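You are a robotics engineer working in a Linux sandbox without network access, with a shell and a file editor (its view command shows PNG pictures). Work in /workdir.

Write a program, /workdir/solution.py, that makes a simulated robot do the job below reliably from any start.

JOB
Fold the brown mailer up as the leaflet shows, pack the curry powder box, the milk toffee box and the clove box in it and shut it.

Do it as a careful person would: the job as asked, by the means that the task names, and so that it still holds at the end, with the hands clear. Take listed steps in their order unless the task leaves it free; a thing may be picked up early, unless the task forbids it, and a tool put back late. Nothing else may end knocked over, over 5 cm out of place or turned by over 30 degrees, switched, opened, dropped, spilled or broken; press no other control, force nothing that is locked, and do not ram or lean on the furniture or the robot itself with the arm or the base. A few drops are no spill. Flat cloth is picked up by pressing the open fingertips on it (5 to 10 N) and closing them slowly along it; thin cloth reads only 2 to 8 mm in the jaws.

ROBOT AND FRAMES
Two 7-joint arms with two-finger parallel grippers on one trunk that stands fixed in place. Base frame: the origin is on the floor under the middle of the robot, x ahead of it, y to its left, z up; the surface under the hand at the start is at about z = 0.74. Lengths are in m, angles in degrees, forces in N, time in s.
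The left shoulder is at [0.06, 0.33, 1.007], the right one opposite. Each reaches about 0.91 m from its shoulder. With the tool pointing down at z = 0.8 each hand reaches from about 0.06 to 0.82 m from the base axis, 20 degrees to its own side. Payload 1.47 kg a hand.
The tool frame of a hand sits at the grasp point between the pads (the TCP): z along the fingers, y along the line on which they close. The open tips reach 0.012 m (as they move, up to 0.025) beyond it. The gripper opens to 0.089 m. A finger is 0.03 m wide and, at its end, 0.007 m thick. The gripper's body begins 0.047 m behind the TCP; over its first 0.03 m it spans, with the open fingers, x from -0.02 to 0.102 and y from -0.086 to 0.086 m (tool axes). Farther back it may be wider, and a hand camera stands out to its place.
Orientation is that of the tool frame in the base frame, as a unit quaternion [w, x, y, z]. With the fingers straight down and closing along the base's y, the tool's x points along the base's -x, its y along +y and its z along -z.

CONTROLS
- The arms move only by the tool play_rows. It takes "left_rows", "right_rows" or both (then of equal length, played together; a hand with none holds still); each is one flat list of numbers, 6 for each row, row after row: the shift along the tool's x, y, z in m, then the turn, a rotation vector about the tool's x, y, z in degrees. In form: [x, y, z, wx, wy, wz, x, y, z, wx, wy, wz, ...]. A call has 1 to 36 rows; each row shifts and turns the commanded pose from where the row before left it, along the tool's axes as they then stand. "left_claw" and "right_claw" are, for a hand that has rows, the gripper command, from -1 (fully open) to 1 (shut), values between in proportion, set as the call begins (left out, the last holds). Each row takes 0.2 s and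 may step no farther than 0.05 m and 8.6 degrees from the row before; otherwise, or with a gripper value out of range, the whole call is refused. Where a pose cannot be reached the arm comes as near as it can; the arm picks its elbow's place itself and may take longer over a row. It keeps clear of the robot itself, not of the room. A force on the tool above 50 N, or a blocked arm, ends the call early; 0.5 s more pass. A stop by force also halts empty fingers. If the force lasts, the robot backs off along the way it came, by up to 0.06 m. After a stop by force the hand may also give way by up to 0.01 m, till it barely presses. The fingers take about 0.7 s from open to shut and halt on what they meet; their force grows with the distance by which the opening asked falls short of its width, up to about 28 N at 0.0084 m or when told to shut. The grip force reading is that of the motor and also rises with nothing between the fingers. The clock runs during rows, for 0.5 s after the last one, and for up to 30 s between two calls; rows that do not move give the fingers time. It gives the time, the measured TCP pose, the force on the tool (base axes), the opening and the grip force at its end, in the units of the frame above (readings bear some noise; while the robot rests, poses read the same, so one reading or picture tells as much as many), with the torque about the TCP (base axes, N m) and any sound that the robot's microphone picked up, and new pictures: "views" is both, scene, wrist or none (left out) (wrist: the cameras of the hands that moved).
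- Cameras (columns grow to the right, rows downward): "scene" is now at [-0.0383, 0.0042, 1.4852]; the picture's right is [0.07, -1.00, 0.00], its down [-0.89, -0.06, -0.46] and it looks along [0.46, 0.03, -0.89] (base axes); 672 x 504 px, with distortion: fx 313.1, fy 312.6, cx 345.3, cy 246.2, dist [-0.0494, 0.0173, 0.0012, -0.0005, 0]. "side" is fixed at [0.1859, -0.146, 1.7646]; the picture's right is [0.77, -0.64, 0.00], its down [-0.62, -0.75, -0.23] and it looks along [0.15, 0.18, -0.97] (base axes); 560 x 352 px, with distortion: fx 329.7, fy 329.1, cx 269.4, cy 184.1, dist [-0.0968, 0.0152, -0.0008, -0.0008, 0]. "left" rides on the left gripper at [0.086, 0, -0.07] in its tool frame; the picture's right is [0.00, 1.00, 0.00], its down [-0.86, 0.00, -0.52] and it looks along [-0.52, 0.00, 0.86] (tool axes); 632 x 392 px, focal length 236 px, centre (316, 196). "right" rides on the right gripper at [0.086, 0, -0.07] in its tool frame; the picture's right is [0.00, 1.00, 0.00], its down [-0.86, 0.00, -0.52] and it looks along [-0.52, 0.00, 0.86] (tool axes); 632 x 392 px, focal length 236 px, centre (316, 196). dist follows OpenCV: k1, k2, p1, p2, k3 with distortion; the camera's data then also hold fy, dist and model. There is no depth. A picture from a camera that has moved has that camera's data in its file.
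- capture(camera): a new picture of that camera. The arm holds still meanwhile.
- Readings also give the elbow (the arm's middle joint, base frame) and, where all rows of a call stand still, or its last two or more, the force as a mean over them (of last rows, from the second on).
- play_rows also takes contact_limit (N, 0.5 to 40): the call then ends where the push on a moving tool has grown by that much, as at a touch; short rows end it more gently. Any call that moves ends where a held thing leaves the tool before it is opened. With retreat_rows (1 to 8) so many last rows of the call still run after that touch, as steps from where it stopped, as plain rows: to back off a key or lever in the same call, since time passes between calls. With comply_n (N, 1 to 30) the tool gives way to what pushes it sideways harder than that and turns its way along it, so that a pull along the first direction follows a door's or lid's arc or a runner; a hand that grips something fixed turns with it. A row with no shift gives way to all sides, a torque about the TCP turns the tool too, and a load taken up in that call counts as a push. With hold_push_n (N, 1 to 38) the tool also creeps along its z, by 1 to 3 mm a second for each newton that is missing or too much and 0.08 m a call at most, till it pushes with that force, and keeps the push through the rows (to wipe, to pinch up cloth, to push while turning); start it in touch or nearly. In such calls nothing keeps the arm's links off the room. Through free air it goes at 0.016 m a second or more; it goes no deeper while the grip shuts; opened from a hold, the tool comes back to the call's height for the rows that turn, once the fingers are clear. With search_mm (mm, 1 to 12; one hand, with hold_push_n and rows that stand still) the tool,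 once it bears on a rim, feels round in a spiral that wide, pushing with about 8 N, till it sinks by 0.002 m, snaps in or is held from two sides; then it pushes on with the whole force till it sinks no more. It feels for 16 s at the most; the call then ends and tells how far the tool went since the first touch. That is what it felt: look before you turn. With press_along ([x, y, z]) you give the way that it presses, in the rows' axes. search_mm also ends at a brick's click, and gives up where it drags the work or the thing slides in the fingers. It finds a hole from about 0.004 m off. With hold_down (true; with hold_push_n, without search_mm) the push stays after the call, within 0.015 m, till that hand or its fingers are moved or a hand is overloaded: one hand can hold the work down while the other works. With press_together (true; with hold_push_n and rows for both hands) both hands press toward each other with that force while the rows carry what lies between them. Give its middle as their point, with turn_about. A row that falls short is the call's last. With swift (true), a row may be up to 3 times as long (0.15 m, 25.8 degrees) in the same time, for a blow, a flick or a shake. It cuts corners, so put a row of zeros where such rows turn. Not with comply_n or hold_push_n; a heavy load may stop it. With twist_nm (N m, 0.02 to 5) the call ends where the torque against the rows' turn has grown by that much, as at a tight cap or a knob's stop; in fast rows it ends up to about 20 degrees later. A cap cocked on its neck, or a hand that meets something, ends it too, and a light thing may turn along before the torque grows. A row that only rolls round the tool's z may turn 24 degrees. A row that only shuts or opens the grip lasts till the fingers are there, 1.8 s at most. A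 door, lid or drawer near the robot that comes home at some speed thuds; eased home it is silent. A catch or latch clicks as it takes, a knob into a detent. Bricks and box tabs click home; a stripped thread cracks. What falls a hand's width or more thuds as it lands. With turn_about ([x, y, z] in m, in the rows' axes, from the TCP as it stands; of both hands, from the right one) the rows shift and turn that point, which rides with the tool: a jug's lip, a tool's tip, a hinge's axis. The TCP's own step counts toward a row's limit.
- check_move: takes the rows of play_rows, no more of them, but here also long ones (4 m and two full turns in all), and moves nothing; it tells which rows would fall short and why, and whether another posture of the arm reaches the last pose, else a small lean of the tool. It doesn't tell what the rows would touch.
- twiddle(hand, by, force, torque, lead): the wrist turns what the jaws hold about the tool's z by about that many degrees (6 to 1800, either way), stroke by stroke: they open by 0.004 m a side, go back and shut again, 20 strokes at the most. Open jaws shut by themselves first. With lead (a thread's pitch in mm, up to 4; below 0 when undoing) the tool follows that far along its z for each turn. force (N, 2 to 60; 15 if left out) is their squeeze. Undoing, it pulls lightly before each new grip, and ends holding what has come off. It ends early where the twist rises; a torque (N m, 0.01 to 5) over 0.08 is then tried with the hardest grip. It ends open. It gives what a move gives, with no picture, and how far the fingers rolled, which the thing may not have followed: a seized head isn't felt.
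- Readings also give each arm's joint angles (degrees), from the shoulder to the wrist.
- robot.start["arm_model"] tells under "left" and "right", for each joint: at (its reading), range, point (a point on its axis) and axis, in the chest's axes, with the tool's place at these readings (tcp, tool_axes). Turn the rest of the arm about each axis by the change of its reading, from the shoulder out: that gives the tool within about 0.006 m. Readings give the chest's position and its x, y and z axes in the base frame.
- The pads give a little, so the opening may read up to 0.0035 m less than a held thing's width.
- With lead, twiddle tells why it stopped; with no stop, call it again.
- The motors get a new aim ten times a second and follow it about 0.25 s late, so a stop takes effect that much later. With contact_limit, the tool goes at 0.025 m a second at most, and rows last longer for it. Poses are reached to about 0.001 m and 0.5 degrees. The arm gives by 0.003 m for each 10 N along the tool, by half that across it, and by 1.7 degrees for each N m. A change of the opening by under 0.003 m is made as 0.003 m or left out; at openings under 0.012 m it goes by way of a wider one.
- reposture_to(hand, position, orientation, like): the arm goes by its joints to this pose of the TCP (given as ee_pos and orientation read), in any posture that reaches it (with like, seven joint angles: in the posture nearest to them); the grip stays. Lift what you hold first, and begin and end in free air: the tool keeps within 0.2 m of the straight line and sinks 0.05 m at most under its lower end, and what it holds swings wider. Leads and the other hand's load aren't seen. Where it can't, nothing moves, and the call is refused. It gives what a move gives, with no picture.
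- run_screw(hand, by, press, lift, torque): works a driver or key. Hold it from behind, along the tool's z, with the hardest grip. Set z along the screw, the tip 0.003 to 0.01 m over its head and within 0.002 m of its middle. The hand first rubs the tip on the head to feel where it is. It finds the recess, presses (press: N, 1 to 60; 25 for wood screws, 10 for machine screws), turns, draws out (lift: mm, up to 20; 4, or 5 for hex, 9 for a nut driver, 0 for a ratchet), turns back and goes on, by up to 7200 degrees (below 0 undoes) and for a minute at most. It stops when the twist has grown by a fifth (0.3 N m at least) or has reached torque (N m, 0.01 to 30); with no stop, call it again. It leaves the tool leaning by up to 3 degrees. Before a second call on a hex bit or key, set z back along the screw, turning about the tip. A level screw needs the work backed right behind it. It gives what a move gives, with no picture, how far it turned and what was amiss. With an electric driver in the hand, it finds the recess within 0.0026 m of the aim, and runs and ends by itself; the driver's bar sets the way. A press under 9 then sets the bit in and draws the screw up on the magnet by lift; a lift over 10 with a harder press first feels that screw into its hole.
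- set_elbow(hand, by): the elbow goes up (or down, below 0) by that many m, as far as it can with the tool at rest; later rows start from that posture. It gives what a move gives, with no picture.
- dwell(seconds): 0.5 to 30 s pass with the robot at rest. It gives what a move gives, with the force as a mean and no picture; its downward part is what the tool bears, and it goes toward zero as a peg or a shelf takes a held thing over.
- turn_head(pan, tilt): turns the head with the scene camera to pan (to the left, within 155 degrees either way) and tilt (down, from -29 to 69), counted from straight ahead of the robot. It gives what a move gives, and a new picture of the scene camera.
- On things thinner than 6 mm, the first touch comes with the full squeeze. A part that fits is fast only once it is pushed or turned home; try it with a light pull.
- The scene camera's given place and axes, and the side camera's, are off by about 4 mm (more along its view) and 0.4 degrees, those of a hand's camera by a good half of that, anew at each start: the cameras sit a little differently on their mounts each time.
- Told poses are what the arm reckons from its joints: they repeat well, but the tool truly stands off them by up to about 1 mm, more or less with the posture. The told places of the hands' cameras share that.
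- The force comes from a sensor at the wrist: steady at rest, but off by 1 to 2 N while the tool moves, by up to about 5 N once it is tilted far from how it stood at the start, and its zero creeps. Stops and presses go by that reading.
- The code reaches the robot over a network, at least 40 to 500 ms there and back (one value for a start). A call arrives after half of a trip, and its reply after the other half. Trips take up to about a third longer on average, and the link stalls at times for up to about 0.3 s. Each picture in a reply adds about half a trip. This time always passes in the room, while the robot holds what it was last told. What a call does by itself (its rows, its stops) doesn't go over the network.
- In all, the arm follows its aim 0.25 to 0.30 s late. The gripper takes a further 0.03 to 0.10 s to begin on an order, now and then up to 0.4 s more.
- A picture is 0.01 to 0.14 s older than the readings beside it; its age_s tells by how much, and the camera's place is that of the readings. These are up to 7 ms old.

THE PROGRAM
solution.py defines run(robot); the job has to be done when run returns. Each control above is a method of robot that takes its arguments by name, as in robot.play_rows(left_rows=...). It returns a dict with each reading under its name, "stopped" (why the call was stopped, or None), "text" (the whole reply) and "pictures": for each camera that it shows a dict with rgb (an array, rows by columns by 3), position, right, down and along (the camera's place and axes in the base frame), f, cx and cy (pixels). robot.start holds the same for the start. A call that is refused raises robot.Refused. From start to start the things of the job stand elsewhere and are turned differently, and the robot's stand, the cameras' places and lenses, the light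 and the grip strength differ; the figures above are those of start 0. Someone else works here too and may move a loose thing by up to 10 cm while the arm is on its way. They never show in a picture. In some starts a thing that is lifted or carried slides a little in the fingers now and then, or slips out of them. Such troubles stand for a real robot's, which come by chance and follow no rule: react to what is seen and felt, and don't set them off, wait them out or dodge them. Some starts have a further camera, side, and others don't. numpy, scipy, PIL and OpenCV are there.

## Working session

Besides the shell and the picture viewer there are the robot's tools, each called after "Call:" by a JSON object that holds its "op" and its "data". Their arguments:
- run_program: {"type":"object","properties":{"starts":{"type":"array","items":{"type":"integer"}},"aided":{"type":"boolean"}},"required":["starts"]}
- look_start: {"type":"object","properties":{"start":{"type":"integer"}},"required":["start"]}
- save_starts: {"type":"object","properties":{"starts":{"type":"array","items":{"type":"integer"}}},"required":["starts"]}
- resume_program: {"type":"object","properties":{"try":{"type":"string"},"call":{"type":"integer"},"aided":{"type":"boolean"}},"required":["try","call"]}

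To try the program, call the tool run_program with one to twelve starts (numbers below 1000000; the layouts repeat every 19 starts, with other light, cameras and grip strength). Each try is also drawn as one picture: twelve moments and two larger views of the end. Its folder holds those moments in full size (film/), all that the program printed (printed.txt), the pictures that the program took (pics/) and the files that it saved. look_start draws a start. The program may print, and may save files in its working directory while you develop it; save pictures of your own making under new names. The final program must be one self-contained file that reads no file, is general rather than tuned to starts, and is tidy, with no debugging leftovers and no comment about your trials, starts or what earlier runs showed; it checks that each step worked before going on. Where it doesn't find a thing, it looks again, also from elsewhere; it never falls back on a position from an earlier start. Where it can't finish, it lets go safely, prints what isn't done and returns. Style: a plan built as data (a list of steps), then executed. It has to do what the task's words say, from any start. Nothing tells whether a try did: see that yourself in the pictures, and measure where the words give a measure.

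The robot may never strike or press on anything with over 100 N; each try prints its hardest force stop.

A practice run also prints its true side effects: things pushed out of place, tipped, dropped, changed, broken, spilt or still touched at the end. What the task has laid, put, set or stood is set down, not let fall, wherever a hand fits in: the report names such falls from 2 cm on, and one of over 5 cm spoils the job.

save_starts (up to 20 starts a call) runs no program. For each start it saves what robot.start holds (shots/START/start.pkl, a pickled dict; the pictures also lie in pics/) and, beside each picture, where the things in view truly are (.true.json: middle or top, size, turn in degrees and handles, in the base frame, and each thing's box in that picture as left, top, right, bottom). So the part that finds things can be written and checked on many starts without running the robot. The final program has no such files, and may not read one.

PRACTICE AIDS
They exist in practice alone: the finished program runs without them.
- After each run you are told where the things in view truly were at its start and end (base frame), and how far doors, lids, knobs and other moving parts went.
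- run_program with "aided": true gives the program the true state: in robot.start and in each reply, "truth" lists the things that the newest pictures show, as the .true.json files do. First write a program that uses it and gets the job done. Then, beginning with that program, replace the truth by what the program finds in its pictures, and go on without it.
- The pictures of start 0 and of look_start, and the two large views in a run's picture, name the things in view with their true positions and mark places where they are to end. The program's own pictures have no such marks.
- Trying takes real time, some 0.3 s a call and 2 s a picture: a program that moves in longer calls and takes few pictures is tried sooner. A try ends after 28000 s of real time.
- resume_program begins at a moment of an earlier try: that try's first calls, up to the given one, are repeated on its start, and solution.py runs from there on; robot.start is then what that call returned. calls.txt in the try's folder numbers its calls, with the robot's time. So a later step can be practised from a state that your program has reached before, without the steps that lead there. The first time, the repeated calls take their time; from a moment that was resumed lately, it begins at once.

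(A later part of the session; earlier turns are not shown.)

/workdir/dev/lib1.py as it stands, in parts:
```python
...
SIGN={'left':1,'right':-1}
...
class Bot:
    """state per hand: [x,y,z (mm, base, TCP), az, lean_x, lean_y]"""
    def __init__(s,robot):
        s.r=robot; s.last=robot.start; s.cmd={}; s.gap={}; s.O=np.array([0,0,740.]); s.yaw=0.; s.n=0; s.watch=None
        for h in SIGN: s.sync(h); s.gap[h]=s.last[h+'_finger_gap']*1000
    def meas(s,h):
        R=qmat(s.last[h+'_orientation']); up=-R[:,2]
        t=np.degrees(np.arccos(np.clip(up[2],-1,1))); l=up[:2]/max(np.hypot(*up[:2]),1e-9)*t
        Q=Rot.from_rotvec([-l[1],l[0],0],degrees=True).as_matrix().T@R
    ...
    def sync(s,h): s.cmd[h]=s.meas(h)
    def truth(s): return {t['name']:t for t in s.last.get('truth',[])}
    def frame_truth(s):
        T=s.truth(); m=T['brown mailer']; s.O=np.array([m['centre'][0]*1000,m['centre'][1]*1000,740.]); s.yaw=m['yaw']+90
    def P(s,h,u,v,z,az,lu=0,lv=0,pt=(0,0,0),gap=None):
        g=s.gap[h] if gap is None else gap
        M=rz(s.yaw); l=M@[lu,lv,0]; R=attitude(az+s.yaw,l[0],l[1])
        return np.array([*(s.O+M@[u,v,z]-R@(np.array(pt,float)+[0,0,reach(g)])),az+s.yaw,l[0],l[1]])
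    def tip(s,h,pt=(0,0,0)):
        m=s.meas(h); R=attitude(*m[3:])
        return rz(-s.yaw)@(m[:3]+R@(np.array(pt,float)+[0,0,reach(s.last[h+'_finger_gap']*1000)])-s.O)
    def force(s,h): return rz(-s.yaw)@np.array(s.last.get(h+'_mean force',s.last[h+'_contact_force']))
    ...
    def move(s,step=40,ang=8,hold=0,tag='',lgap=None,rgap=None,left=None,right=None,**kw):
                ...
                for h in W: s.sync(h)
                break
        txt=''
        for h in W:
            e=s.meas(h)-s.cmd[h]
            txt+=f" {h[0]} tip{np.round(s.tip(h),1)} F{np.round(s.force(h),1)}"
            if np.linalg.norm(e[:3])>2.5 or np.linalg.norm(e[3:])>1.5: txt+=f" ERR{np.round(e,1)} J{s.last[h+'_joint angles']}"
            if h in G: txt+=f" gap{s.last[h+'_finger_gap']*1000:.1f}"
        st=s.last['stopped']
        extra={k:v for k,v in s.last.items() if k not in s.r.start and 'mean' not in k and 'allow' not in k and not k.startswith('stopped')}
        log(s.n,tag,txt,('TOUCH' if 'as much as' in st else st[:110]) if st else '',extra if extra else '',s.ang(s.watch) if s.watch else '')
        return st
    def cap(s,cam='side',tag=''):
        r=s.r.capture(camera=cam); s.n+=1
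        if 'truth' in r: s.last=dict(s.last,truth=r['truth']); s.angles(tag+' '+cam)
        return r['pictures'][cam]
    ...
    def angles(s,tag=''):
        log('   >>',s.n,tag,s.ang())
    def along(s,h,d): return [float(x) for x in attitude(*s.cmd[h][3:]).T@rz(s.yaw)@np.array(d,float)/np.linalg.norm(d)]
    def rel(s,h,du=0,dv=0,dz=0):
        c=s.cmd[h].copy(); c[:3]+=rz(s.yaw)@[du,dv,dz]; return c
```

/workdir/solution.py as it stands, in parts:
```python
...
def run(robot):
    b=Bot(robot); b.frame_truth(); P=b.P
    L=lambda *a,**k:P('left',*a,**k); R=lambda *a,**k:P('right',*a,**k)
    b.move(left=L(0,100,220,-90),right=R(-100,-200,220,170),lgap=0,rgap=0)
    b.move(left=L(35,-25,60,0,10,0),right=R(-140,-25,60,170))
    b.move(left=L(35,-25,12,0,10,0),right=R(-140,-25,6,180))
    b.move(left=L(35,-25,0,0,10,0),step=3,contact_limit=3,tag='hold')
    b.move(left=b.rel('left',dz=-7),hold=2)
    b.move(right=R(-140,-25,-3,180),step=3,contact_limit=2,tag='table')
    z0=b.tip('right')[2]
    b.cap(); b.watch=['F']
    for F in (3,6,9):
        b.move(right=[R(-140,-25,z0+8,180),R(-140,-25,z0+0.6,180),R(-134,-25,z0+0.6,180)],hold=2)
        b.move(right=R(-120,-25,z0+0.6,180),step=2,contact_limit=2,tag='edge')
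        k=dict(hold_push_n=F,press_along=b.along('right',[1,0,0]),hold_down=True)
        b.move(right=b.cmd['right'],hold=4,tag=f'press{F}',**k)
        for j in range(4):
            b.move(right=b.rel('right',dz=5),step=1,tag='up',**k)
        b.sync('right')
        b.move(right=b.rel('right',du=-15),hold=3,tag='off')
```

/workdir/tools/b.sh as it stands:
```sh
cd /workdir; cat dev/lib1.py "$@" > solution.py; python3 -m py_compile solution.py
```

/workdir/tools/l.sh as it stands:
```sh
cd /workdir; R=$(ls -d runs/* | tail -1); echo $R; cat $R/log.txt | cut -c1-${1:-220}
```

```bash
sh /workdir/tools/l.sh 300
```

```text
runs/007_start9
1   l tip[  0.1  99.7 207.5] F[0.3 0.6 0.2] gap0.0 r tip[-100.4 -199.8  207.7] F[ 0.1  0.2 -0.1] gap0.0   
2   l tip[ 35.2 -26.4  59.5] F[0.1 0.1 0.2] r tip[-140.3  -24.3   60. ] F[ 0.1 -0.5 -0.3]   
3   l tip[ 35.  -25.6  12.2] F[0.2 0.1 0. ] r tip[-139.7  -25.1    6. ] F[-0.5 -0.2  0. ]   
4 hold  l tip[ 34.9 -25.9   5.3] F[-0.1  0.5  0.6] TOUCH  
5   l tip[ 36.  -26.2   4.8] F[-5.3  2.4 16.9] ERR[ 0.9 -0.5  6.5 -0.1 -0.5 -0.1] J[15.0, 10.0, 15.5, 141.5, 1.7, 37.8, 21.0]   
6 table  r tip[-140.4  -25.1   -0.9] F[-0.1 -0.7  0.6] TOUCH  
   >> 7  side  | [ 1 -1  1] 0 0
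8   r tip[-133.1  -25.1   -0.7] F[ 0.  -0.4  0.2]   F=0 | [ 1 -1  1] 0 0
9 edge  r tip[-126.   -25.2   -0.3] F[-0.6 -0.4  0.2] TOUCH  F=0 | [ 7 -1  2] 0 0
10 press3  r tip[-120.3  -25.2   -0.3] F[-0.2 -0.6  0.1] ERR[ 5.7 -0.8  0.   0.1 -0.  -0. ] J[65.3, 25.9, 7.1, 119.4, -5.4, 35.3, -95.7]  {'right_still pressing with': 3} F=0 | [12 -1  2] 0 0
11 up  r tip[-114.7  -24.9    4.7] F[ 0.1 -0.3  0. ] ERR[11.3 -1.3  0.   0.   0.   0. ] J[64.7, 25.4, 7.2, 119.0, -5.3, 36.0, -96.4]  {'right_still pressing with': 3} F=0 | [16 -1  2] 1 0
12 up  r tip[-106.2  -24.4   10.3] F[ 0.2 -0.5 -0.5] ERR[19.7 -2.   0.6  0.   0.   0. ] J[63.7, 25.0, 7.2, 118.5, -5.1, 36.9, -97.4]  {'right_still pressing with': 3} F=0 | [16 -1  2] 1 0
13 up  r tip[-97.7 -24.6  14.2] F[ 0.  -0.3 -0.2] ERR[28.1 -3.4 -0.5  0.   0.   0. ] J[62.9, 24.7, 7.2, 118.1, -5.0, 37.6, -98.4]  {'right_still pressing with': 3} F=0 | [16 -1  2] 1 0
14 up  r tip[-90.4 -24.2  19.6] F[ 0.1 -0.3  0.1] ERR[35.4 -4.  -0.1  0.   0.   0. ] J[62.1, 24.4, 7.2, 117.6, -4.8, 38.5, -99.4]  {'right_still pressing with': 3} F=0 | [16 -1  2] 1 0
15 off  r tip[-104.3  -24.9   19.4] F[-0.1 -0.6 -0.1]   F=0 | [16 -1  1] 1 0
16   r tip[-132.5  -25.2   -0.4] F[ 0.2 -0.7  0.2]   F=0 | [16 -1  1] 1 0
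17 edge  r tip[-118.8  -25.6   -0.6] F[-0.2 -0.8  0. ]   F=0 | [16 -1  1] 1 0
18 press6  r tip[-105.6  -25.     0.1] F[-0.4 -0.4  0.1] ERR[14.3 -2.1  0.4  0.2  0.1 -0.4] J[62.4, 26.0, 8.4, 119.3, -6.2, 34.7, -97.2]  {'right_still pressing with': 6} F=0 | [27  0  2] 1 0
19 up  r tip[-89.1 -25.1   4.6] F[-0.1 -1.1  0. ] ERR[30.6 -4.5 -0.1  0.2  0.1 -0.4] J[60.6, 26.0, 8.4, 118.4, -6.0, 35.7, -99.1]  {'right_still pressing with': 6} F=0 | [34  0  1] 1 0
20 up  r tip[-74.4 -25.3   9.4] F[ 0.2 -0.5  0.1] ERR[45.1 -6.7 -0.3  0.2  0.1 -0.4] J[81.8, 26.5, -15.0, 117.4, 11.3, 37.1, -112.9]  {'right_still pressing with': 6, 'right hand out of reach, approached as far as the arm can': "row 5 (row 5: the arm would meet the robot's body; short by 0.0 m and 0
21 up  r tip[-72.  -25.    9.1] F[ 0.2 -0.7 -0.3] ERR[47.6 -6.8 -5.6  0.2  0.1 -0.4] J[81.5, 26.7, -14.9, 117.1, 11.3, 37.2, -113.1]  {'right_still pressing with': 6, 'right hand out of reach, approached as far as the arm can': "row 1 (row 1: the arm would meet the robot's body; short by 0.001 m and
22 up  r tip[-71.3 -25.5   9.3] F[-0.2 -0.5 -0.2] stopped in row 1 (left hand): the arm was blocked (hand on the other arm); the commanded pose is now the measu {'right hand out of reach, approached as far as the arm can': "row 1 (row 1: the arm would meet the robot's body; short by 0.001 m and 0.0 
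23 off  r tip[-85.7 -25.6   9.2] F[-0.2 -0.7 -0.1]  {'stops so far': 1} F=0 | [34  0  1] 1 0
24   r tip[-133.6  -25.    -0.6] F[-0.1 -0.3  0.2]  {'stops so far': 1} F=0 | [34  0  1] 1 0
25 edge  r tip[-120.   -25.2   -0.5] F[-0.  -0.4  0.1]  {'stops so far': 1} F=0 | [34  0  1] 1 0
26 press9  r tip[-101.1  -24.8   -0.4] F[-0.1 -0.5 -0.1] ERR[18.8 -2.3 -0.1  0.2  0.1  0.1] J[82.3, 26.8, -12.3, 118.4, 9.6, 35.8, -108.7]  {'right_still pressing with': 9, 'stops so far': 1} F=0 | [34  0  1] 1 0
27 up  r tip[-79.2 -25.1   4.7] F[-0.3 -0.1  0. ] ERR[40.4 -5.7 -0.   0.2  0.1  0.1] J[79.9, 26.8, -12.4, 117.3, 9.4, 36.9, -110.9]  {'right_still pressing with': 9, 'stops so far': 1} F=0 | [44  0  1] 1 0
28 up  r tip[-73.8 -25.    4.9] F[-0.1 -0.5  0.2] ERR[45.8 -6.3 -4.8  0.1  0.1  0.1] J[81.9, 27.4, -15.0, 116.8, 11.5, 37.3, -112.9]  {'right_still pressing with': 9, 'right hand out of reach, approached as far as the arm can': "row 1 (row 1: the arm would meet the robot's body; short by 0.0 m and 0
29 up  r tip[-74.  -24.9   4.8] F[-0.1 -0.6  0. ] stopped in row 1 (left hand): the arm was blocked (arm near the other arm); the commanded pose is now the meas {'right hand out of reach, approached as far as the arm can': "row 1 (row 1: the arm would meet the robot's body; short by 0.001 m and 0.0 
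30 up  r tip[-72.8 -24.8   4.9] F[ 0.2 -1.  -0.3] ERR[ 1.2 -0.1 -4.9  0.   0.   0. ] J[81.7, 27.5, -14.9, 116.7, 11.4, 37.3, -113.0]  {'right_still pressing with': 9, 'right hand out of reach, approached as far as the arm can': "row 1 (row 1: the arm would meet the robot's body; short by 0.001 m and
31 off  r tip[-83.8 -24.7   4.6] F[-0.1 -0.4  0. ] ERR[ 4.  -0.4 -0.3  0.   0.   0. ] J[82.5, 27.0, -14.5, 117.4, 11.0, 37.0, -111.5]  {'stops so far': 2} F=0 | [44  0  1] 1 0
```

```bash
cd /workdir; python3 - <<'E'
s=open('dev/lib1.py').read()
s=s.replace("""        st=s.last['stopped']
""","""        for h in SIGN:
            if h not in W and np.linalg.norm(s.force(h))>1.8: txt+=f" ({h[0]} {np.round(s.tip(h),1)} F{np.round(s.force(h),1)})"
        st=s.last['stopped']
""")
s=s.replace("""if np.linalg.norm(e[:3])>2.5 or np.linalg.norm(e[3:])>1.5: txt+=f" ERR{np.round(e,1)} J{s.last[h+'_joint angles']}\"""","""if 'hold_push_n' in kw and not kw.get('hold_down'): s.sync(h)
            elif 'hold_push_n' in kw: s.sync(h)
            elif np.linalg.norm(e[:3])>3.5 or np.linalg.norm(e[3:])>1.5: txt+=f" ERR{np.round(e).astype(int)} J{np.round(s.last[h+'_joint angles']).astype(int)}\"""")
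s=s.replace("and not k.startswith('stopped')}","and not k.startswith('stop') and 'still' not in k}")
open('dev/lib1.py','w').write(s)
E
cat > dev/e5.py <<'E'
def run(robot):
    b=Bot(robot); b.frame_truth(); P=b.P
    L=lambda *a,**k:P('left',*a,**k); R=lambda *a,**k:P('right',*a,**k)
    b.move(left=L(0,100,220,-90),right=R(-100,-200,220,170),lgap=0,rgap=0)
    b.move(left=L(35,-25,60,0,10,0),right=R(-140,-25,60,170))
    b.move(left=L(35,-25,12,0,10,0),right=R(-140,-25,6,180))
    b.move(left=L(35,-25,0,0,10,0),step=3,contact_limit=3,tag='hold')
    b.move(left=b.cmd['left'],hold=6,hold_push_n=20,hold_down=True,press_along=b.along('left',[0,0,-1]))
    b.move(right=R(-140,-25,-3,180),step=3,contact_limit=2,tag='table')
    z0=b.tip('right')[2]
    b.cap(); b.watch=['F']
    for F in (3,6):
        b.move(right=[R(-140,-25,z0+8,180),R(-140,-25,z0+0.6,180),R(-134,-25,z0+0.6,180)],hold=2)
        b.move(right=R(-120,-25,z0+0.6,180),step=2,contact_limit=2,tag='edge')
        k=dict(hold_push_n=F,press_along=b.along('right',[1,0,0]))
        b.move(right=b.cmd['right'],hold=4,tag=f'press{F}',**k)
        for j in range(3):
            b.move(right=b.rel('right',dz=5),step=1,tag='up',**k)
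        b.sync('right')
        b.move(right=b.rel('right',du=-15),hold=3,tag='off')
E
sh tools/b.sh dev/e5.py
```

```text
(no output)
```

Call:
{"op": "run_program", "data": {"starts": [9], "aided": true}}

```text
start 9: the program ran to its end; ended at 38 s after 21 calls; force stops 0; side effects: mailer is still touched; picture: runs/008_start9/film.png
truly, at the start (base frame, m): brown mailer middle [0.337, 0.163, 0.741], turned -98.0 degrees; curry powder box middle [0.524, -0.062, 0.75], turned 18.0 degrees; brown mailer inside top [0.341, 0.162, 0.743], turned -98.0 degrees; milk toffee box middle [0.406, -0.136, 0.749], turned 9.0 degrees; clove box middle [0.547, -0.166, 0.749], turned -154.0 degrees; brown mailer back wall middle [0.423, 0.151, 0.741], turned to -0.0 degrees (shut 90.0, open 0.0); brown mailer left back ear middle [0.438, 0.267, 0.741], turned to 0.0 degrees (shut 90.0, open 0.0); brown mailer lid middle [0.508, 0.139, 0.741], turned to -0.0 degrees (shut 90.0, open 0.0); brown mailer left lid wing middle [0.523, 0.245, 0.741], turned to 0.0 degrees (shut 90.0, open 0.0); brown mailer left outer wall middle [0.354, 0.288, 0.741], turned to -0.0 degrees (shut 90.0, open 0.0); brown mailer right inner wall middle [0.311, -0.029, 0.741], turned to 0.0 degrees (shut 90.0, open 0.0); brown mailer right back ear middle [0.406, 0.035, 0.741], turned to 0.0 degrees (shut 90.0, open 0.0); brown mailer right lid wing middle [0.494, 0.033, 0.741], turned to 0.0 degrees (shut 90.0, open 0.0); cup lid middle [0.485, -0.322, 0.746], turned 90.0 degrees; brown mailer right wall top middle [0.315, 0.004, 0.741], turned to 0.0 degrees (shut 90.0, open 0.0); brown mailer left wall top middle [0.358, 0.321, 0.741], turned to 0.0 degrees (shut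 90.0, open 0.0)
truly, at the end (base frame, m): brown mailer middle [0.342, 0.161, 0.741], turned -98.0 degrees; curry powder box middle [0.524, -0.062, 0.75], turned 18.0 degrees; brown mailer inside top [0.346, 0.161, 0.743], turned -98.0 degrees; milk toffee box middle [0.406, -0.136, 0.749], turned 9.0 degrees; clove box middle [0.547, -0.166, 0.749], turned -154.0 degrees; brown mailer back wall middle [0.428, 0.149, 0.741], turned to 0.0 degrees (shut 90.0, open 0.0); brown mailer front wall middle [0.256, 0.173, 0.742], turned to 0.8 degrees (shut 90.0, open 0.0); brown mailer right back ear middle [0.41, 0.033, 0.742], turned to 0.0 degrees (shut 90.0, open 0.0); brown mailer right outer wall middle [0.324, 0.036, 0.742], turned to 0.2 degrees (shut 90.0, open 0.0); brown mailer right front ear middle [0.241, 0.057, 0.742], turned to -0.1 degrees (shut 90.0, open 0.0); brown mailer lid middle [0.513, 0.137, 0.742], turned to 0.3 degrees (shut 90.0, open 0.0); brown mailer right wall top middle [0.319, 0.003, 0.742], turned to -0.0 degrees (shut 90.0, open 0.0); brown mailer left back ear middle [0.443, 0.266, 0.742], turned to 0.0 degrees (shut 90.0, open 0.0); brown mailer left front ear middle [0.273, 0.289, 0.742], turned to -0.1 degrees (shut 90.0, open 0.0); brown mailer right lid wing middle [0.498, 0.031, 0.742], turned to 0.0 degrees (shut 90.0, open 0.0); brown mailer left outer wall middle [0.359, 0.287, 0.742], turned to 0.3 degrees (shut 90.0, open 0.0)
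truly, parts that move: brown mailer back wall turns from 90 (shut) to 0 (open) degrees: -0 at the start, -0 to 3.7 on the way, 0 at the end; brown mailer left back ear turns from 90 (shut) to 0 (open) degrees: 0 at the start, 0 to 0 on the way, 0 at the end; brown mailer lid turns from 90 (shut) to 0 (open) degrees: -0 at the start, -0 to 0.3 on the way, 0.3 at the end; brown mailer left lid wing turns from 90 (shut) to 0 (open) degrees: 0 at the start, 0 to 0 on the way, 0 at the end; brown mailer left outer wall turns from 90 (shut) to 0 (open) degrees: -0 at the start, -0 to 0.3 on the way, 0.3 at the end; brown mailer right inner wall turns from 90 (shut) to 0 (open) degrees: 0 at the start, 0 to 0 on the way, 0 at the end; brown mailer right back ear turns from 90 (shut) to 0 (open) degrees: 0 at the start, 0 to 0 on the way, 0 at the end; brown mailer right lid wing turns from 90 (shut) to 0 (open) degrees: 0 at the start, 0 to 0 on the way, 0 at the end
```

```bash
sh /workdir/tools/l.sh 200
```

```text
runs/008_start9
1   l tip[  0.1  99.7 207.5] F[0.3 0.6 0.2] gap0.0 r tip[-100.4 -199.8  207.7] F[ 0.1  0.2 -0.1] gap0.0   
2   l tip[ 35.2 -26.4  59.5] F[0.1 0.1 0.2] r tip[-140.3  -24.3   60. ] F[ 0.1 -0.5 -0.3]   
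3   l tip[ 35.  -25.6  12.2] F[0.2 0.1 0. ] r tip[-139.7  -25.1    6. ] F[-0.5 -0.2  0. ]   
4 hold  l tip[ 34.9 -25.9   5.3] F[-0.1  0.5  0.6] TOUCH  
5   l tip[ 36.1 -26.2   4.8] F[-5.9  2.  18.5]   
6 table  r tip[-140.4  -25.1   -0.9] F[ 0.  -0.3  0.3] (l [ 36.1 -26.3   4.8] F[-6.4  1.9 20.8]) TOUCH  
   >> 7  side  | [ 1 -1  2] 0 0
8   r tip[-133.5  -25.2   -0.5] F[-0.1 -0.5  0.2] (l [ 36.2 -26.3   4.8] F[-6.1  1.8 20.5])   F=0 | [ 1 -1  1] 0 0
9 edge  r tip[-131.7  -25.2   -0.2] F[-0.5 -0.3  0. ] (l [ 37.2 -26.5   4.8] F[-4.8  1.7 19.7]) TOUCH  F=0 | [ 2 -1  2] 0 0
10 press3  r tip[-130.2  -24.9    0. ] F[-2.2 -0.5  0.4] (l [ 37.8 -26.7   4.8] F[-4.   1.4 19. ])   F=0 | [ 2 -1  2] 0 0
11 up  r tip[-130.1  -24.9    3.7] F[-3.3 -0.5 -0.8] (l [ 38.  -26.6   4.6] F[-3.4  1.3 18.6])   F=2 | [ 2 -1  2] 0 1
12 up  r tip[-129.8  -24.8    9.3] F[-2.6 -1.  -0.6] (l [ 38.2 -26.7   4.7] F[-3.1  1.3 18.8])   F=2 | [ 3 -1  4] 0 2
13 up  r tip[-129.2  -25.    13.8] F[-2.9 -0.  -1. ] (l [ 38.3 -26.7   4.8] F[-3.2  1.5 18.9])   F=3 | [ 3 -1  5] 0 3
14 off  r tip[-142.4  -24.9   14.6] F[-0.1 -0.4  0. ] (l [ 38.3 -26.7   4.5] F[-3.7  2.1 20.4])   F=1 | [ 3 -1  1] 0 0
15   r tip[-132.   -24.3    0.5] F[ 0.2 -0.8 -0.2] (l [ 38.3 -26.7   4.5] F[-2.8  0.5 18.4])   F=1 | [ 3 -1  1] 0 0
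16 edge  r tip[-129.8  -25.6    0.3] F[-0.1 -0.5  0.4] (l [ 38.4 -26.6   4.5] F[-3.8  0.9 20.7]) TOUCH  F=1 | [ 3 -1  2] 0 0
17 press6  r tip[-128.7  -24.     0.4] F[-4.4 -0.3  0.2] (l [ 39.3 -26.8   4.7] F[-2.6  0.7 20.1])   F=0 | [4 0 2] 0 0
18 up  r tip[-128.   -24.3    4.7] F[-4.5  0.3 -0.9] (l [ 39.7 -26.9   4.7] F[-1.3  0.4 19.3])   F=2 | [ 4 -1  2] 0 1
19 up  r tip[-127.4  -24.8    9.2] F[-5.8 -0.2 -1. ] (l [ 40.1 -26.9   4.9] F[-0.   0.8 18.6])   F=3 | [ 5 -1  4] 0 2
20 up  r tip[-126.7  -24.8   14.9] F[-5.6 -0.2 -0.9] (l [ 40.3 -26.8   5.1] F[ 0.4  1.1 18.8])   F=4 | [ 5 -1  5] 0 4
21 off  r tip[-137.7  -24.4   16.1] F[ 0.1 -0.1  0.1] ERR[ 4  0  1 -1  0  0] J[ 66  24   9 120  -6  37 -93] (l [ 40.2 -26.8   4.8] F[-0.7  1.  19.7])   F=1 | [ 5 -1  1] 0 0
```

```bash
cd /workdir; cat > dev/e6.py <<'E'
def run(robot):
    b=Bot(robot); b.frame_truth(); P=b.P
    L=lambda *a,**k:P('left',*a,**k); R=lambda *a,**k:P('right',*a,**k)
    b.move(left=L(0,100,220,-90),right=R(-100,-200,220,170),lgap=0,rgap=0)
    H=lambda z:L(22,-10,z,90,32,0)
    b.move(left=H(60),right=R(-140,-20,60,170))
    b.move(left=H(12),right=R(-140,-20,6,180))
    b.move(left=H(0),step=3,contact_limit=3,tag='hold')
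    b.move(left=b.cmd['left'],hold=6,hold_push_n=20,hold_down=True,press_along=b.along('left',[0,0,-1]))
    b.move(right=R(-140,-20,-3,180),step=3,contact_limit=2,tag='table')
    z0=b.tip('right')[2]
    b.cap(); b.watch=['F']
    b.move(right=R(-134,-20,z0+0.6,180),hold=2)
    b.move(right=R(-120,-20,z0+0.6,180),step=2,contact_limit=2,tag='edge')
    k=dict(hold_push_n=4,press_along=b.along('right',[1,0,0]))
    b.move(right=b.cmd['right'],hold=4,tag='press',**k)
    for j in range(7):
        b.move(right=b.rel('right',dz=5),step=1,tag='up',**k)
    b.move(right=b.rel('right',du=-25),hold=3,tag='off')
    b.last=robot.dwell(seconds=3); b.angles()
    for th in(45,60,75,90):
        b.move(right=[R(-150,-20,12,180,-10),R(-56.5-17-12/np.tan(np.radians(th)),-20,12,180,-10)],step=4,hold=2,tag=f'push{th}')
        b.move(right=R(-150,-20,12,180,-10),step=8,hold=4)
    def push(th,r=50):
        t=np.radians(th); return R(-56.5-r*np.cos(t)-1.5*np.sin(t),-20,1.5+r*np.sin(t)-1.5*np.cos(t),180,-25,0,pt=(-15,0,0))
    for th in(100,110,120,130):
        b.move(right=[push(50),push(70),push(90),push(th)],step=6,hold=2,tag=f'push{th}')
        b.move(right=[push(90),push(70),push(50)],step=8,hold=4)
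    b.last=robot.dwell(seconds=10); b.angles()
    b.last=robot.dwell(seconds=30); b.angles()
E
sh tools/b.sh dev/e6.py
```

```text
(no output)
```

Call:
{"op": "run_program", "data": {"starts": [9], "aided": true}}

```text
start 9: the program ran to its end; ended at 146 s after 37 calls; force stops 0; side effects: mailer is still touched; picture: runs/009_start9/film.png
truly, at the start (base frame, m): brown mailer middle [0.337, 0.163, 0.741], turned -98.0 degrees; curry powder box middle [0.524, -0.062, 0.75], turned 18.0 degrees; brown mailer inside top [0.341, 0.162, 0.743], turned -98.0 degrees; milk toffee box middle [0.406, -0.136, 0.749], turned 9.0 degrees; clove box middle [0.547, -0.166, 0.749], turned -154.0 degrees; brown mailer back wall middle [0.423, 0.151, 0.741], turned to -0.0 degrees (shut 90.0, open 0.0); brown mailer left back ear middle [0.438, 0.267, 0.741], turned to 0.0 degrees (shut 90.0, open 0.0); brown mailer lid middle [0.508, 0.139, 0.741], turned to -0.0 degrees (shut 90.0, open 0.0); brown mailer left lid wing middle [0.523, 0.245, 0.741], turned to 0.0 degrees (shut 90.0, open 0.0); brown mailer left outer wall middle [0.354, 0.288, 0.741], turned to -0.0 degrees (shut 90.0, open 0.0); brown mailer right inner wall middle [0.311, -0.029, 0.741], turned to 0.0 degrees (shut 90.0, open 0.0); brown mailer right back ear middle [0.406, 0.035, 0.741], turned to 0.0 degrees (shut 90.0, open 0.0); brown mailer right lid wing middle [0.494, 0.033, 0.741], turned to 0.0 degrees (shut 90.0, open 0.0); cup lid middle [0.485, -0.322, 0.746], turned 90.0 degrees; brown mailer right wall top middle [0.315, 0.004, 0.741], turned to 0.0 degrees (shut 90.0, open 0.0); brown mailer left wall top middle [0.358, 0.321, 0.741], turned to 0.0 degrees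 (shut 90.0, open 0.0)
truly, at the end (base frame, m): brown mailer middle [0.338, 0.162, 0.741], turned -98.0 degrees; curry powder box middle [0.524, -0.062, 0.75], turned 18.0 degrees; brown mailer inside top [0.342, 0.162, 0.743], turned -98.0 degrees; milk toffee box middle [0.406, -0.136, 0.749], turned 9.0 degrees; clove box middle [0.547, -0.166, 0.749], turned -154.0 degrees; brown mailer back wall middle [0.424, 0.151, 0.741], turned to 0.0 degrees (shut 90.0, open 0.0); brown mailer front wall middle [0.252, 0.174, 0.742], turned to 0.3 degrees (shut 90.0, open 0.0); brown mailer right front ear middle [0.237, 0.057, 0.742], turned to -0.0 degrees (shut 90.0, open 0.0); brown mailer right back ear middle [0.407, 0.034, 0.742], turned to 0.0 degrees (shut 90.0, open 0.0); brown mailer right outer wall middle [0.321, 0.037, 0.742], turned to 0.0 degrees (shut 90.0, open 0.0); brown mailer lid middle [0.509, 0.139, 0.742], turned to -0.0 degrees (shut 90.0, open 0.0); brown mailer left back ear middle [0.438, 0.267, 0.742], turned to 0.0 degrees (shut 90.0, open 0.0); brown mailer left outer wall middle [0.355, 0.288, 0.742], turned to 0.0 degrees (shut 90.0, open 0.0); brown mailer left front ear middle [0.268, 0.29, 0.742], turned to -0.0 degrees (shut 90.0, open 0.0); brown mailer right wall top middle [0.316, 0.003, 0.742], turned to -0.0 degrees (shut 90.0, open 0.0); brown mailer right lid wing middle [0.495, 0.033, 0.741], turned to 0.0 degrees (shut 90.0, open 0.0)
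truly, parts that move: brown mailer back wall turns from 90 (shut) to 0 (open) degrees: -0 at the start, -0 to -0 on the way, 0 at the end; brown mailer left back ear turns from 90 (shut) to 0 (open) degrees: 0 at the start, 0 to 0 on the way, 0 at the end; brown mailer lid turns from 90 (shut) to 0 (open) degrees: -0 at the start, -0 to -0 on the way, -0 at the end; brown mailer left lid wing turns from 90 (shut) to 0 (open) degrees: 0 at the start, 0 to 0 on the way, 0 at the end; brown mailer left outer wall turns from 90 (shut) to 0 (open) degrees: -0 at the start, -0 to -0 on the way, 0 at the end; brown mailer right inner wall turns from 90 (shut) to 0 (open) degrees: 0 at the start, 0 to 0 on the way, 0 at the end; brown mailer right back ear turns from 90 (shut) to 0 (open) degrees: 0 at the start, 0 to 0 on the way, 0 at the end; brown mailer right lid wing turns from 90 (shut) to 0 (open) degrees: 0 at the start, 0 to 0 on the way, 0 at the end
```

```bash
sh /workdir/tools/l.sh 200 | sed 's/(l [^)]*)//'
```

```text
runs/009_start9
1   l tip[  0.1 100.1 207.8] F[ 0.  -0.1 -0.1] gap0.0 r tip[-100.4 -199.9  208.1] F[-0.3  0.1 -0.1] gap0.0   
2   l tip[ 22.2 -10.5  59.5] F[-0.2 -0.   0.4] r tip[-141.2  -19.5   60.5] F[-0.1 -0.3  0. ]   
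3   l tip[ 21.4 -11.   11.1] F[-0.2 -0.2  0.1] r tip[-140.9  -20.2    6.4] F[-0.2 -0.6  0. ]   
4 hold  l tip[ 22.7 -11.1   5.5] F[-0.4  0.4  2.3] TOUCH  
5   l tip[ 22.6 -11.1   4. ] F[-3.3  0.9 17.1]   
6 table  r tip[-141.4  -20.2   -0.9] F[-0.1 -0.7  0.3]  TOUCH  
   >> 7  side  | [0 0 1] 0 0
8   r tip[-133.7  -20.4   -0.6] F[-0.2 -0.3  0.1]    F=0 | [0 0 1] 0 0
9 edge  r tip[-132.9  -20.3   -0.2] F[-0.3 -0.6  0.1]  TOUCH  F=0 | [0 0 1] 0 0
10 press  r tip[-132.7  -20.5   -0.1] F[-3.5 -1.4  0.6]    F=0 | [0 0 1] 0 0
11 up  r tip[-132.5  -20.5    4. ] F[-2.4 -0.3 -1.6]    F=4 | [0 0 1] 0 0
12 up  r tip[-128.   -19.9    9.8] F[ 0.5 -0.2  0.3]    F=0 | [ 0 -1  1] 0 0
13 up  r tip[-120.3  -19.8   14.9] F[-0.2 -0.2  0.1]    F=0 | [ 0 -1  1] 0 0
14 up  r tip[-110.7  -20.    20.1] F[-0.1 -0.8 -0.2]    F=0 | [ 0 -1  1] 0 0
15 up  r tip[-100.8  -19.9   25.2] F[-0.5 -0.6 -0.4]    F=0 | [ 0 -1  1] 0 0
16 up  r tip[-91.7 -20.   29.7] F[ 0.1 -0.5 -0.1]    F=0 | [ 0 -1  1] 0 0
17 up  r tip[-82.5 -20.3  34.9] F[-0.1 -1.  -0.2]    F=0 | [ 0 -1  1] 0 0
18 off  r tip[-107.2  -20.3   35.4] F[-0.3 -0.7 -0.1]    F=0 | [ 0 -1  1] 0 0
   >> 18   | [ 0 -1  1] 0 0
19 push45  r tip[-85.5 -19.9  11.1] F[-0.3 -0.5  0.2]    F=0 | [ 0 -1  1] 0 0
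20   r tip[-150.5  -20.    10.5] F[-0.2 -0.4 -0. ]    F=0 | [ 0 -1  1] 0 0
21 push60  r tip[-80.6 -20.1  10.1] F[ 0.1 -0.7 -0.3]    F=0 | [ 0 -1  1] 0 0
22   r tip[-150.5  -20.1    9.9] F[ 0.2 -0.6 -0.4]    F=0 | [ 0 -1  1] 0 0
23 push75  r tip[-76.7 -20.    9.3] F[ 0.2 -0.5  0.1]    F=0 | [ 0 -1  1] 0 0
24   r tip[-150.5  -19.8    9.6] F[-0.1 -0.4 -0. ]    F=0 | [ 0 -1  1] 0 0
25 push90  r tip[-73.1 -19.9   9.2] F[ 0.1 -0.5  0.3]    F=0 | [ 0 -1  1] 0 0
26   r tip[-148.9  -20.2    9. ] F[-0.1 -0.6 -0. ]    F=0 | [ 0 -1  1] 0 0
27 push100  r tip[-62.1 -20.1  41.6] F[ 0.2 -0.7 -0.1]    F=0 | [ 1 -1  1] 0 0
28   r tip[-102.1  -20.6   29.3] F[ 0.  -0.8  0. ]    F=0 | [ 1 -1  1] 0 0
29 push110  r tip[-53.6 -20.1  39. ] F[ 0.  -1.   0.2] ERR[ 1  0 -4  0  0  0] J[ 79  24  -6 118 -36  40 -70]    F=0 | [ 1 -1  1] 0 0
30   r tip[-102.   -20.5   29.1] F[ 0.1 -0.5  0. ] ERR[ 1 -1 -3  0  0  0] J[ 83  24  -4 118 -36  42 -64]    F=0 | [ 1 -1  1] 0 0
31 push120  r tip[-45.3 -20.1  36.7] F[-0.2 -0.5 -0.1]    F=0 | [ 1 -1  1] 0 0
32   r tip[-101.8  -20.3   29.4] F[-0.2 -0.7 -0. ]    F=0 | [ 1 -1  1] 0 0
33 push130  r tip[-37.5 -20.5  31.3] F[-0.4 -0.8  0.1] ERR[ 2 -1 -3  0  0  0] J[ 78  25  -6 118 -36  39 -71]    F=0 | [ 1 -1  1] 0 0
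34   r tip[-102.2  -20.2   29. ] F[-0.1 -0.5  0.2] ERR[ 1  0 -3  0  0  0] J[ 85  24  -6 118 -35  42 -65]    F=0 | [ 1 -1  1] 0 0
   >> 34   | [ 1 -1  1] 0 0
   >> 34   | [ 1 -1  1] 0 0
```

```bash
cd /workdir; python3 - <<'E'
s=open('dev/e6.py').read()
s=s.replace("hold_push_n=20","hold_push_n=28").replace("hold_push_n=4,","hold_push_n=9,")
s=s.replace("""        b.move(right=b.rel('right',dz=5),step=1,tag='up',**k)
""","""        b.move(right=b.rel('right',du=[.2,.6,1,1.5,2,2.6,3.2][j],dz=5),step=1.5,tag='up',**k)
        if b.force('right')[0]>-1: return
        if j==4: break
""")
open('dev/e6.py','w').write(s)
E
sh tools/b.sh dev/e6.py
```

```text
(no output)
```

Call:
{"op": "run_program", "data": {"starts": [9], "aided": true}}

```text
start 9: the program ran to its end; ended at 27 s after 14 calls; force stops 0; side effects: mailer is still touched; picture: runs/010_start9/film.png
truly, at the start (base frame, m): brown mailer middle [0.337, 0.163, 0.741], turned -98.0 degrees; curry powder box middle [0.524, -0.062, 0.75], turned 18.0 degrees; brown mailer inside top [0.341, 0.162, 0.743], turned -98.0 degrees; milk toffee box middle [0.406, -0.136, 0.749], turned 9.0 degrees; clove box middle [0.547, -0.166, 0.749], turned -154.0 degrees; brown mailer back wall middle [0.423, 0.151, 0.741], turned to -0.0 degrees (shut 90.0, open 0.0); brown mailer left back ear middle [0.438, 0.267, 0.741], turned to 0.0 degrees (shut 90.0, open 0.0); brown mailer lid middle [0.508, 0.139, 0.741], turned to -0.0 degrees (shut 90.0, open 0.0); brown mailer left lid wing middle [0.523, 0.245, 0.741], turned to 0.0 degrees (shut 90.0, open 0.0); brown mailer left outer wall middle [0.354, 0.288, 0.741], turned to -0.0 degrees (shut 90.0, open 0.0); brown mailer right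 inner wall middle [0.311, -0.029, 0.741], turned to 0.0 degrees (shut 90.0, open 0.0); brown mailer right back ear middle [0.406, 0.035, 0.741], turned to 0.0 degrees (shut 90.0, open 0.0); brown mailer right lid wing middle [0.494, 0.033, 0.741], turned to 0.0 degrees (shut 90.0, open 0.0); cup lid middle [0.485, -0.322, 0.746], turned 90.0 degrees; brown mailer right wall top middle [0.315, 0.004, 0.741], turned to 0.0 degrees (shut 90.0, open 0.0); brown mailer left wall top middle [0.358, 0.321, 0.741], turned to 0.0 degrees (shut 90.0, open 0.0)
truly, at the end (base frame, m): brown mailer middle [0.341, 0.161, 0.741], turned -98.0 degrees; curry powder box middle [0.524, -0.062, 0.75], turned 18.0 degrees; brown mailer inside top [0.345, 0.161, 0.743], turned -98.0 degrees; milk toffee box middle [0.406, -0.136, 0.749], turned 9.0 degrees; clove box middle [0.547, -0.166, 0.749], turned -154.0 degrees; brown mailer back wall middle [0.427, 0.15, 0.742], turned to 0.1 degrees (shut 90.0, open 0.0); brown mailer front wall middle [0.255, 0.173, 0.742], turned to 0.1 degrees (shut 90.0, open 0.0); brown mailer right front ear middle [0.241, 0.056, 0.742], turned to 0.0 degrees (shut 90.0, open 0.0); brown mailer right back ear middle [0.41, 0.033, 0.742], turned to 0.0 degrees (shut 90.0, open 0.0); brown mailer right outer wall middle [0.324, 0.036, 0.742], turned to 0.7 degrees (shut 90.0, open 0.0); brown mailer lid middle [0.512, 0.138, 0.742], turned to -0.1 degrees (shut 90.0, open 0.0); brown mailer left back ear middle [0.442, 0.266, 0.742], turned to 0.1 degrees (shut 90.0, open 0.0); brown mailer left outer wall middle [0.358, 0.287, 0.742], turned to 0.0 degrees (shut 90.0, open 0.0); brown mailer left front ear middle [0.272, 0.289, 0.742], turned to 0.0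 degrees (shut 90.0, open 0.0); brown mailer right wall top middle [0.32, 0.002, 0.742], turned to -0.0 degrees (shut 90.0, open 0.0); brown mailer right lid wing middle [0.498, 0.032, 0.742], turned to -0.0 degrees (shut 90.0, open 0.0)
truly, parts that move: brown mailer back wall turns from 90 (shut) to 0 (open) degrees: -0 at the start, -0 to 0.1 on the way, 0.1 at the end; brown mailer left back ear turns from 90 (shut) to 0 (open) degrees: 0 at the start, 0 to 0.1 on the way, 0.1 at the end; brown mailer lid turns from 90 (shut) to 0 (open) degrees: -0 at the start, -0.2 to -0 on the way, -0.1 at the end; brown mailer left lid wing turns from 90 (shut) to 0 (open) degrees: 0 at the start, 0 to 0 on the way, 0 at the end; brown mailer left outer wall turns from 90 (shut) to 0 (open) degrees: -0 at the start, -0 to -0 on the way, 0 at the end; brown mailer right inner wall turns from 90 (shut) to 0 (open) degrees: 0 at the start, 0 to 0 on the way, 0 at the end; brown mailer right back ear turns from 90 (shut) to 0 (open) degrees: 0 at the start, 0 to 0 on the way, 0 at the end; brown mailer right lid wing turns from 90 (shut) to 0 (open) degrees: 0 at the start, 0 to 0 on the way, -0 at the end
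```

```bash
sh /workdir/tools/l.sh 200 | sed 's/(l [^)]*)//' | tail -n +9
```

```text
8   r tip[-134.   -19.5   -0.6] F[-0.2 -0.4 -0. ]    F=0 | [ 0 -1  1] 0 0
9 edge  r tip[-132.4  -20.1   -0.4] F[ 0.1 -0.6  0.2]  TOUCH  F=0 | [ 0 -1  1] 0 0
10 press  r tip[-129.7  -20.2   -0.3] F[-5.8 -1.2  0.8]    F=0 | [ 3 -1  1] 0 0
11 up  r tip[-128.8  -20.3    3.4] F[-7.7 -1.4 -1.1]    F=3 | [ 4 -1  1] 0 0
12 up  r tip[-128.2  -20.4    8.2] F[-8.1 -0.5 -1.6]    F=8 | [ 4 -1  1] 0 0
13 up  r tip[-126.8  -20.6   13.1] F[-8.  -0.9 -2.4]    F=12 | [ 4 -1  1] 0 0
14 up  r tip[-119.3  -19.7   20.8] F[-0.3 -0.3 -0.2]    F=0 | [ 4 -1  1] 0 0
```

```bash
cd /workdir; cat > dev/e6.py <<'E'
def run(robot):
    b=Bot(robot); b.frame_truth(); P=b.P
    L=lambda *a,**k:P('left',*a,**k); R=lambda *a,**k:P('right',*a,**k)
    b.move(left=L(0,100,220,-90),right=R(-100,-200,220,170),lgap=0,rgap=0)
    H=lambda z:L(22,-10,z,90,32,0)
    b.move(left=H(60),right=R(-140,-20,60,170))
    b.move(left=H(12),right=R(-140,-20,6,180))
    b.move(left=H(0),step=3,contact_limit=3,tag='hold')
    b.move(left=b.cmd['left'],hold=6,hold_push_n=30,hold_down=True,press_along=b.along('left',[0,0,-1]))
    b.move(right=R(-140,-20,-3,180),step=3,contact_limit=2,tag='table')
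    z0=b.tip('right')[2]
    b.cap(); b.watch=['F']
    b.move(right=R(-134,-20,z0+0.2,180),hold=2)
    b.move(right=R(-120,-20,z0+0.2,180),step=2,contact_limit=2,tag='edge')
    k=lambda t:dict(hold_push_n=13,press_along=b.along('right',[np.cos(t),0,-np.sin(t)]))
    b.move(right=b.cmd['right'],hold=4,tag='press',**k(0))
    for j in range(8):
        t=np.radians(j*5+2.5)
        b.move(right=b.rel('right',du=5.3*np.sin(t),dz=5.3*np.cos(t)),step=2,tag='up',**k(t))
        if b.force('right')[0]>-1: break
    b.move(right=b.rel('right',du=-25),hold=3,tag='off')
    b.last=robot.dwell(seconds=3); b.angles()
    if b.truth()['brown mailer front wall']['now']<10: return
    for th in(45,60,75,90):
        b.move(right=[R(-150,-20,4,180,-10),R(-56.5-17-8/np.tan(np.radians(th)),-20,4,180,-10)],step=4,hold=2,tag=f'push{th}')
        b.move(right=R(-150,-20,4,180,-10),step=8,hold=4)
    def push(th,r=50):
        t=np.radians(th); return R(-56.5-r*np.cos(t)-1.5*np.sin(t)+3,-20,1.5+r*np.sin(t)-1.5*np.cos(t),180,-25,0,pt=(-15,0,0))
    for th in(100,110,120,130):
        b.move(right=[push(50),push(70),push(90),push(th)],step=6,hold=2,tag=f'push{th}')
        b.move(right=[push(90),push(70),push(50)],step=8,hold=4)
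    b.last=robot.dwell(seconds=10); b.angles()
    b.last=robot.dwell(seconds=30); b.angles()
E
sh tools/b.sh dev/e6.py
```

```text
(no output)
```

Call:
{"op": "run_program", "data": {"starts": [9], "aided": true}}

```text
start 9: the program ran to its end; ended at 142 s after 38 calls; force stops 1, the hardest at 50 N; side effects: mailer is still touched; picture: runs/011_start9/film.png
truly, at the start (base frame, m): brown mailer middle [0.337, 0.163, 0.741], turned -98.0 degrees; curry powder box middle [0.524, -0.062, 0.75], turned 18.0 degrees; brown mailer inside top [0.341, 0.162, 0.743], turned -98.0 degrees; milk toffee box middle [0.406, -0.136, 0.749], turned 9.0 degrees; clove box middle [0.547, -0.166, 0.749], turned -154.0 degrees; brown mailer back wall middle [0.423, 0.151, 0.741], turned to -0.0 degrees (shut 90.0, open 0.0); brown mailer left back ear middle [0.438, 0.267, 0.741], turned to 0.0 degrees (shut 90.0, open 0.0); brown mailer lid middle [0.508, 0.139, 0.741], turned to -0.0 degrees (shut 90.0, open 0.0); brown mailer left lid wing middle [0.523, 0.245, 0.741], turned to 0.0 degrees (shut 90.0, open 0.0); brown mailer left outer wall middle [0.354, 0.288, 0.741], turned to -0.0 degrees (shut 90.0, open 0.0); brown mailer right inner wall middle [0.311, -0.029, 0.741], turned to 0.0 degrees (shut 90.0, open 0.0); brown mailer right back ear middle [0.406, 0.035, 0.741], turned to 0.0 degrees (shut 90.0, open 0.0); brown mailer right lid wing middle [0.494, 0.033, 0.741], turned to 0.0 degrees (shut 90.0, open 0.0); cup lid middle [0.485, -0.322, 0.746], turned 90.0 degrees; brown mailer right wall top middle [0.315, 0.004, 0.741], turned to 0.0 degrees (shut 90.0, open 0.0); brown mailer left wall top middle [0.358, 0.321, 0.741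], turned to 0.0 degrees (shut 90.0, open 0.0)
truly, at the end (base frame, m): brown mailer middle [0.386, 0.157, 0.741], turned -97.0 degrees; curry powder box middle [0.524, -0.062, 0.75], turned 18.0 degrees; brown mailer inside top [0.39, 0.157, 0.743], turned -97.0 degrees; milk toffee box middle [0.406, -0.136, 0.749], turned 9.0 degrees; clove box middle [0.547, -0.166, 0.749], turned -154.0 degrees; brown mailer front wall middle [0.302, 0.168, 0.75], turned to 16.9 degrees (shut 90.0, open 0.0); brown mailer back wall middle [0.473, 0.146, 0.741], turned to 0.0 degrees (shut 90.0, open 0.0); brown mailer right outer wall middle [0.37, 0.032, 0.742], turned to 0.0 degrees (shut 90.0, open 0.0); brown mailer right front ear middle [0.288, 0.052, 0.75], turned to 0.0 degrees (shut 90.0, open 0.0); brown mailer right back ear middle [0.456, 0.03, 0.742], turned to 0.2 degrees (shut 90.0, open 0.0); brown mailer left outer wall middle [0.403, 0.283, 0.741], turned to 0.0 degrees (shut 90.0, open 0.0); brown mailer right wall top middle [0.366, -0.002, 0.742], turned to -0.0 degrees (shut 90.0, open 0.0); brown mailer left front ear middle [0.318, 0.284, 0.75], turned to 0.0 degrees (shut 90.0, open 0.0); brown mailer left back ear middle [0.486, 0.263, 0.742], turned to 0.1 degrees (shut 90.0, open 0.0); brown mailer left wall top middle [0.407, 0.316, 0.742], turned to 0.0 degrees (shut 90.0, open 0.0); brown mailer lid middle [0.557, 0.135, 0.741], turned to -0.0 degrees (shut 90.0, open 0.0)
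truly, parts that move: brown mailer back wall turns from 90 (shut) to 0 (open) degrees: -0 at the start, -0 to 0.1 on the way, 0 at the end; brown mailer left back ear turns from 90 (shut) to 0 (open) degrees: 0 at the start, 0 to 0.1 on the way, 0.1 at the end; brown mailer lid turns from 90 (shut) to 0 (open) degrees: -0 at the start, -0.1 to -0 on the way, -0 at the end; brown mailer left lid wing turns from 90 (shut) to 0 (open) degrees: 0 at the start, 0 to 0 on the way, 0 at the end; brown mailer left outer wall turns from 90 (shut) to 0 (open) degrees: -0 at the start, -0 to 0.4 on the way, 0 at the end; brown mailer right inner wall turns from 90 (shut) to 0 (open) degrees: 0 at the start, 0 to 0 on the way, 0 at the end; brown mailer right back ear turns from 90 (shut) to 0 (open) degrees: 0 at the start, 0 to 0.2 on the way, 0.2 at the end; brown mailer right lid wing turns from 90 (shut) to 0 (open) degrees: 0 at the start, 0 to 0 on the way, -0 at the end
```

```bash
sh /workdir/tools/l.sh 200 | sed 's/(l [^)]*)//' | tail -n +9
```

```text
8   r tip[-134.   -20.4   -0.6] F[-0.3 -0.6  0.2]    F=0 | [0 0 1] 0 0
9 edge  r tip[-132.7  -20.4   -0.1] F[-0.5 -0.8 -0.2]  TOUCH  F=0 | [ 0 -1  1] 0 0
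10 press  r tip[-129.1  -20.3   -0.5] F[-8.3 -1.9  1.7]    F=0 | [4 0 1] 0 0
11 up  r tip[-127.4  -20.8    2.6] F[-10.9  -2.1  -0.6]    F=3 | [ 5 -1  1] 0 0
12 up  r tip[-126.   -21.     7.3] F[-12.4  -1.3  -1.2]    F=8 | [ 6 -1  1] 0 0
13 up  r tip[-124.5  -21.3   11.9] F[-12.7  -1.9  -1.3]    F=12 | [ 6 -1  1] 0 0
14 up  r tip[-122.5  -21.1   17.6] F[-13.6  -2.2  -0.5]    F=17 | [ 7 -1  1] 0 0
15 up  r tip[-120.5  -20.9   23.1] F[-13.8  -3.    0.4]    F=23 | [ 7 -1  1] 0 0
16 up  r tip[-117.6  -20.9   28.4] F[-14.4  -4.    2.8]    F=28 | [ 7 -1  1] 0 0
17 up  r tip[-114.1  -20.7   34. ] F[-13.8  -3.9   3.9]    F=34 | [ 8 -1  1] 0 0
18 up  r tip[-110.6  -20.7   38.9] F[-13.   -4.3   4.9]    F=40 | [ 8 -1  1] 0 0
19 off  r tip[-125.8  -20.3   37.1] F[-0.2 -0.4 -0.1] ERR[10 -1 -2 -1  0  0] J[ 65  22   8 118  -5  41 -96]    F=15 | [ 8 -1  1] 0 0
   >> 19  F=15 | [ 8 -1  1] 0 0
20 push45  r tip[-116.7  -17.     3.8] F[-0.1 -0.5  0.5]  stopped in row 23 (left hand): the force on the tool passed its limit at 50 N (the readings are from aft
21   r tip[-149.9  -20.4    5.1] F[-0.2 -0.5 -0.1]    F=17 | [17 -2  1] 0 0
22 push60  r tip[-82.3 -19.4   4.8] F[-5.6 -0.8  0.7] ERR[-4  1  1  1  0  0] J[ 68  26   4 118 -20  36 -85]    F=20 | [44  1  1] 1 0
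23   r tip[-150.3  -19.9    4.7] F[ 0.1 -0.6 -0.3]    F=17 | [43  1  1] 1 0
24 push75  r tip[-79.4 -19.5   4.6] F[-5.8 -1.1  1.1] ERR[-4  1  1  1  0  0] J[ 68  26   3 118 -19  35 -86]    F=18 | [48  1  1] 1 0
25   r tip[-149.4  -20.3    4.5] F[-0.1 -0.5  0.1]    F=17 | [47  1  1] 1 0
26 push90  r tip[-76.2 -19.3   4.2] F[-5.8 -1.2  1.3]    F=18 | [51  1  1] 1 0
27   r tip[-148.1  -20.3    3.7] F[-0.2 -0.6  0.1]    F=17 | [50  1  1] 1 0
28 push100  r tip[-58.5 -19.6  44.6] F[-0.2 -0.9 -0.3]    F=17 | [50  1  1] 1 0
29   r tip[-98.8 -20.3  32.4] F[-0.1 -0.7  0.2]    F=17 | [50  1  1] 1 0
30 push110  r tip[-49.4 -20.2  42.8] F[ 0.3 -0.8 -0.1]    F=17 | [50  1  1] 1 0
31   r tip[-98.6 -20.2  32.2] F[ 0.  -0.7 -0.1]    F=17 | [50  1  1] 1 0
32 push120  r tip[-41.2 -19.5  39.7] F[-0.1 -0.3  0.2]    F=17 | [50  1  1] 1 0
33   r tip[-98.7 -20.4  32.7] F[-0.1 -0.4 -0.2]    F=17 | [50  1  1] 1 0
34 push130  r tip[-34.3 -20.   34.5] F[-0.1 -0.6  0.1]    F=17 | [50  1  1] 1 0
35   r tip[-97.9 -20.   32.6] F[-0.1 -0.4  0.2]    F=17 | [50  1  1] 1 0
   >> 35  F=17 | [50  1  1] 1 0
   >> 35  F=17 | [49  1  1] 1 0
```

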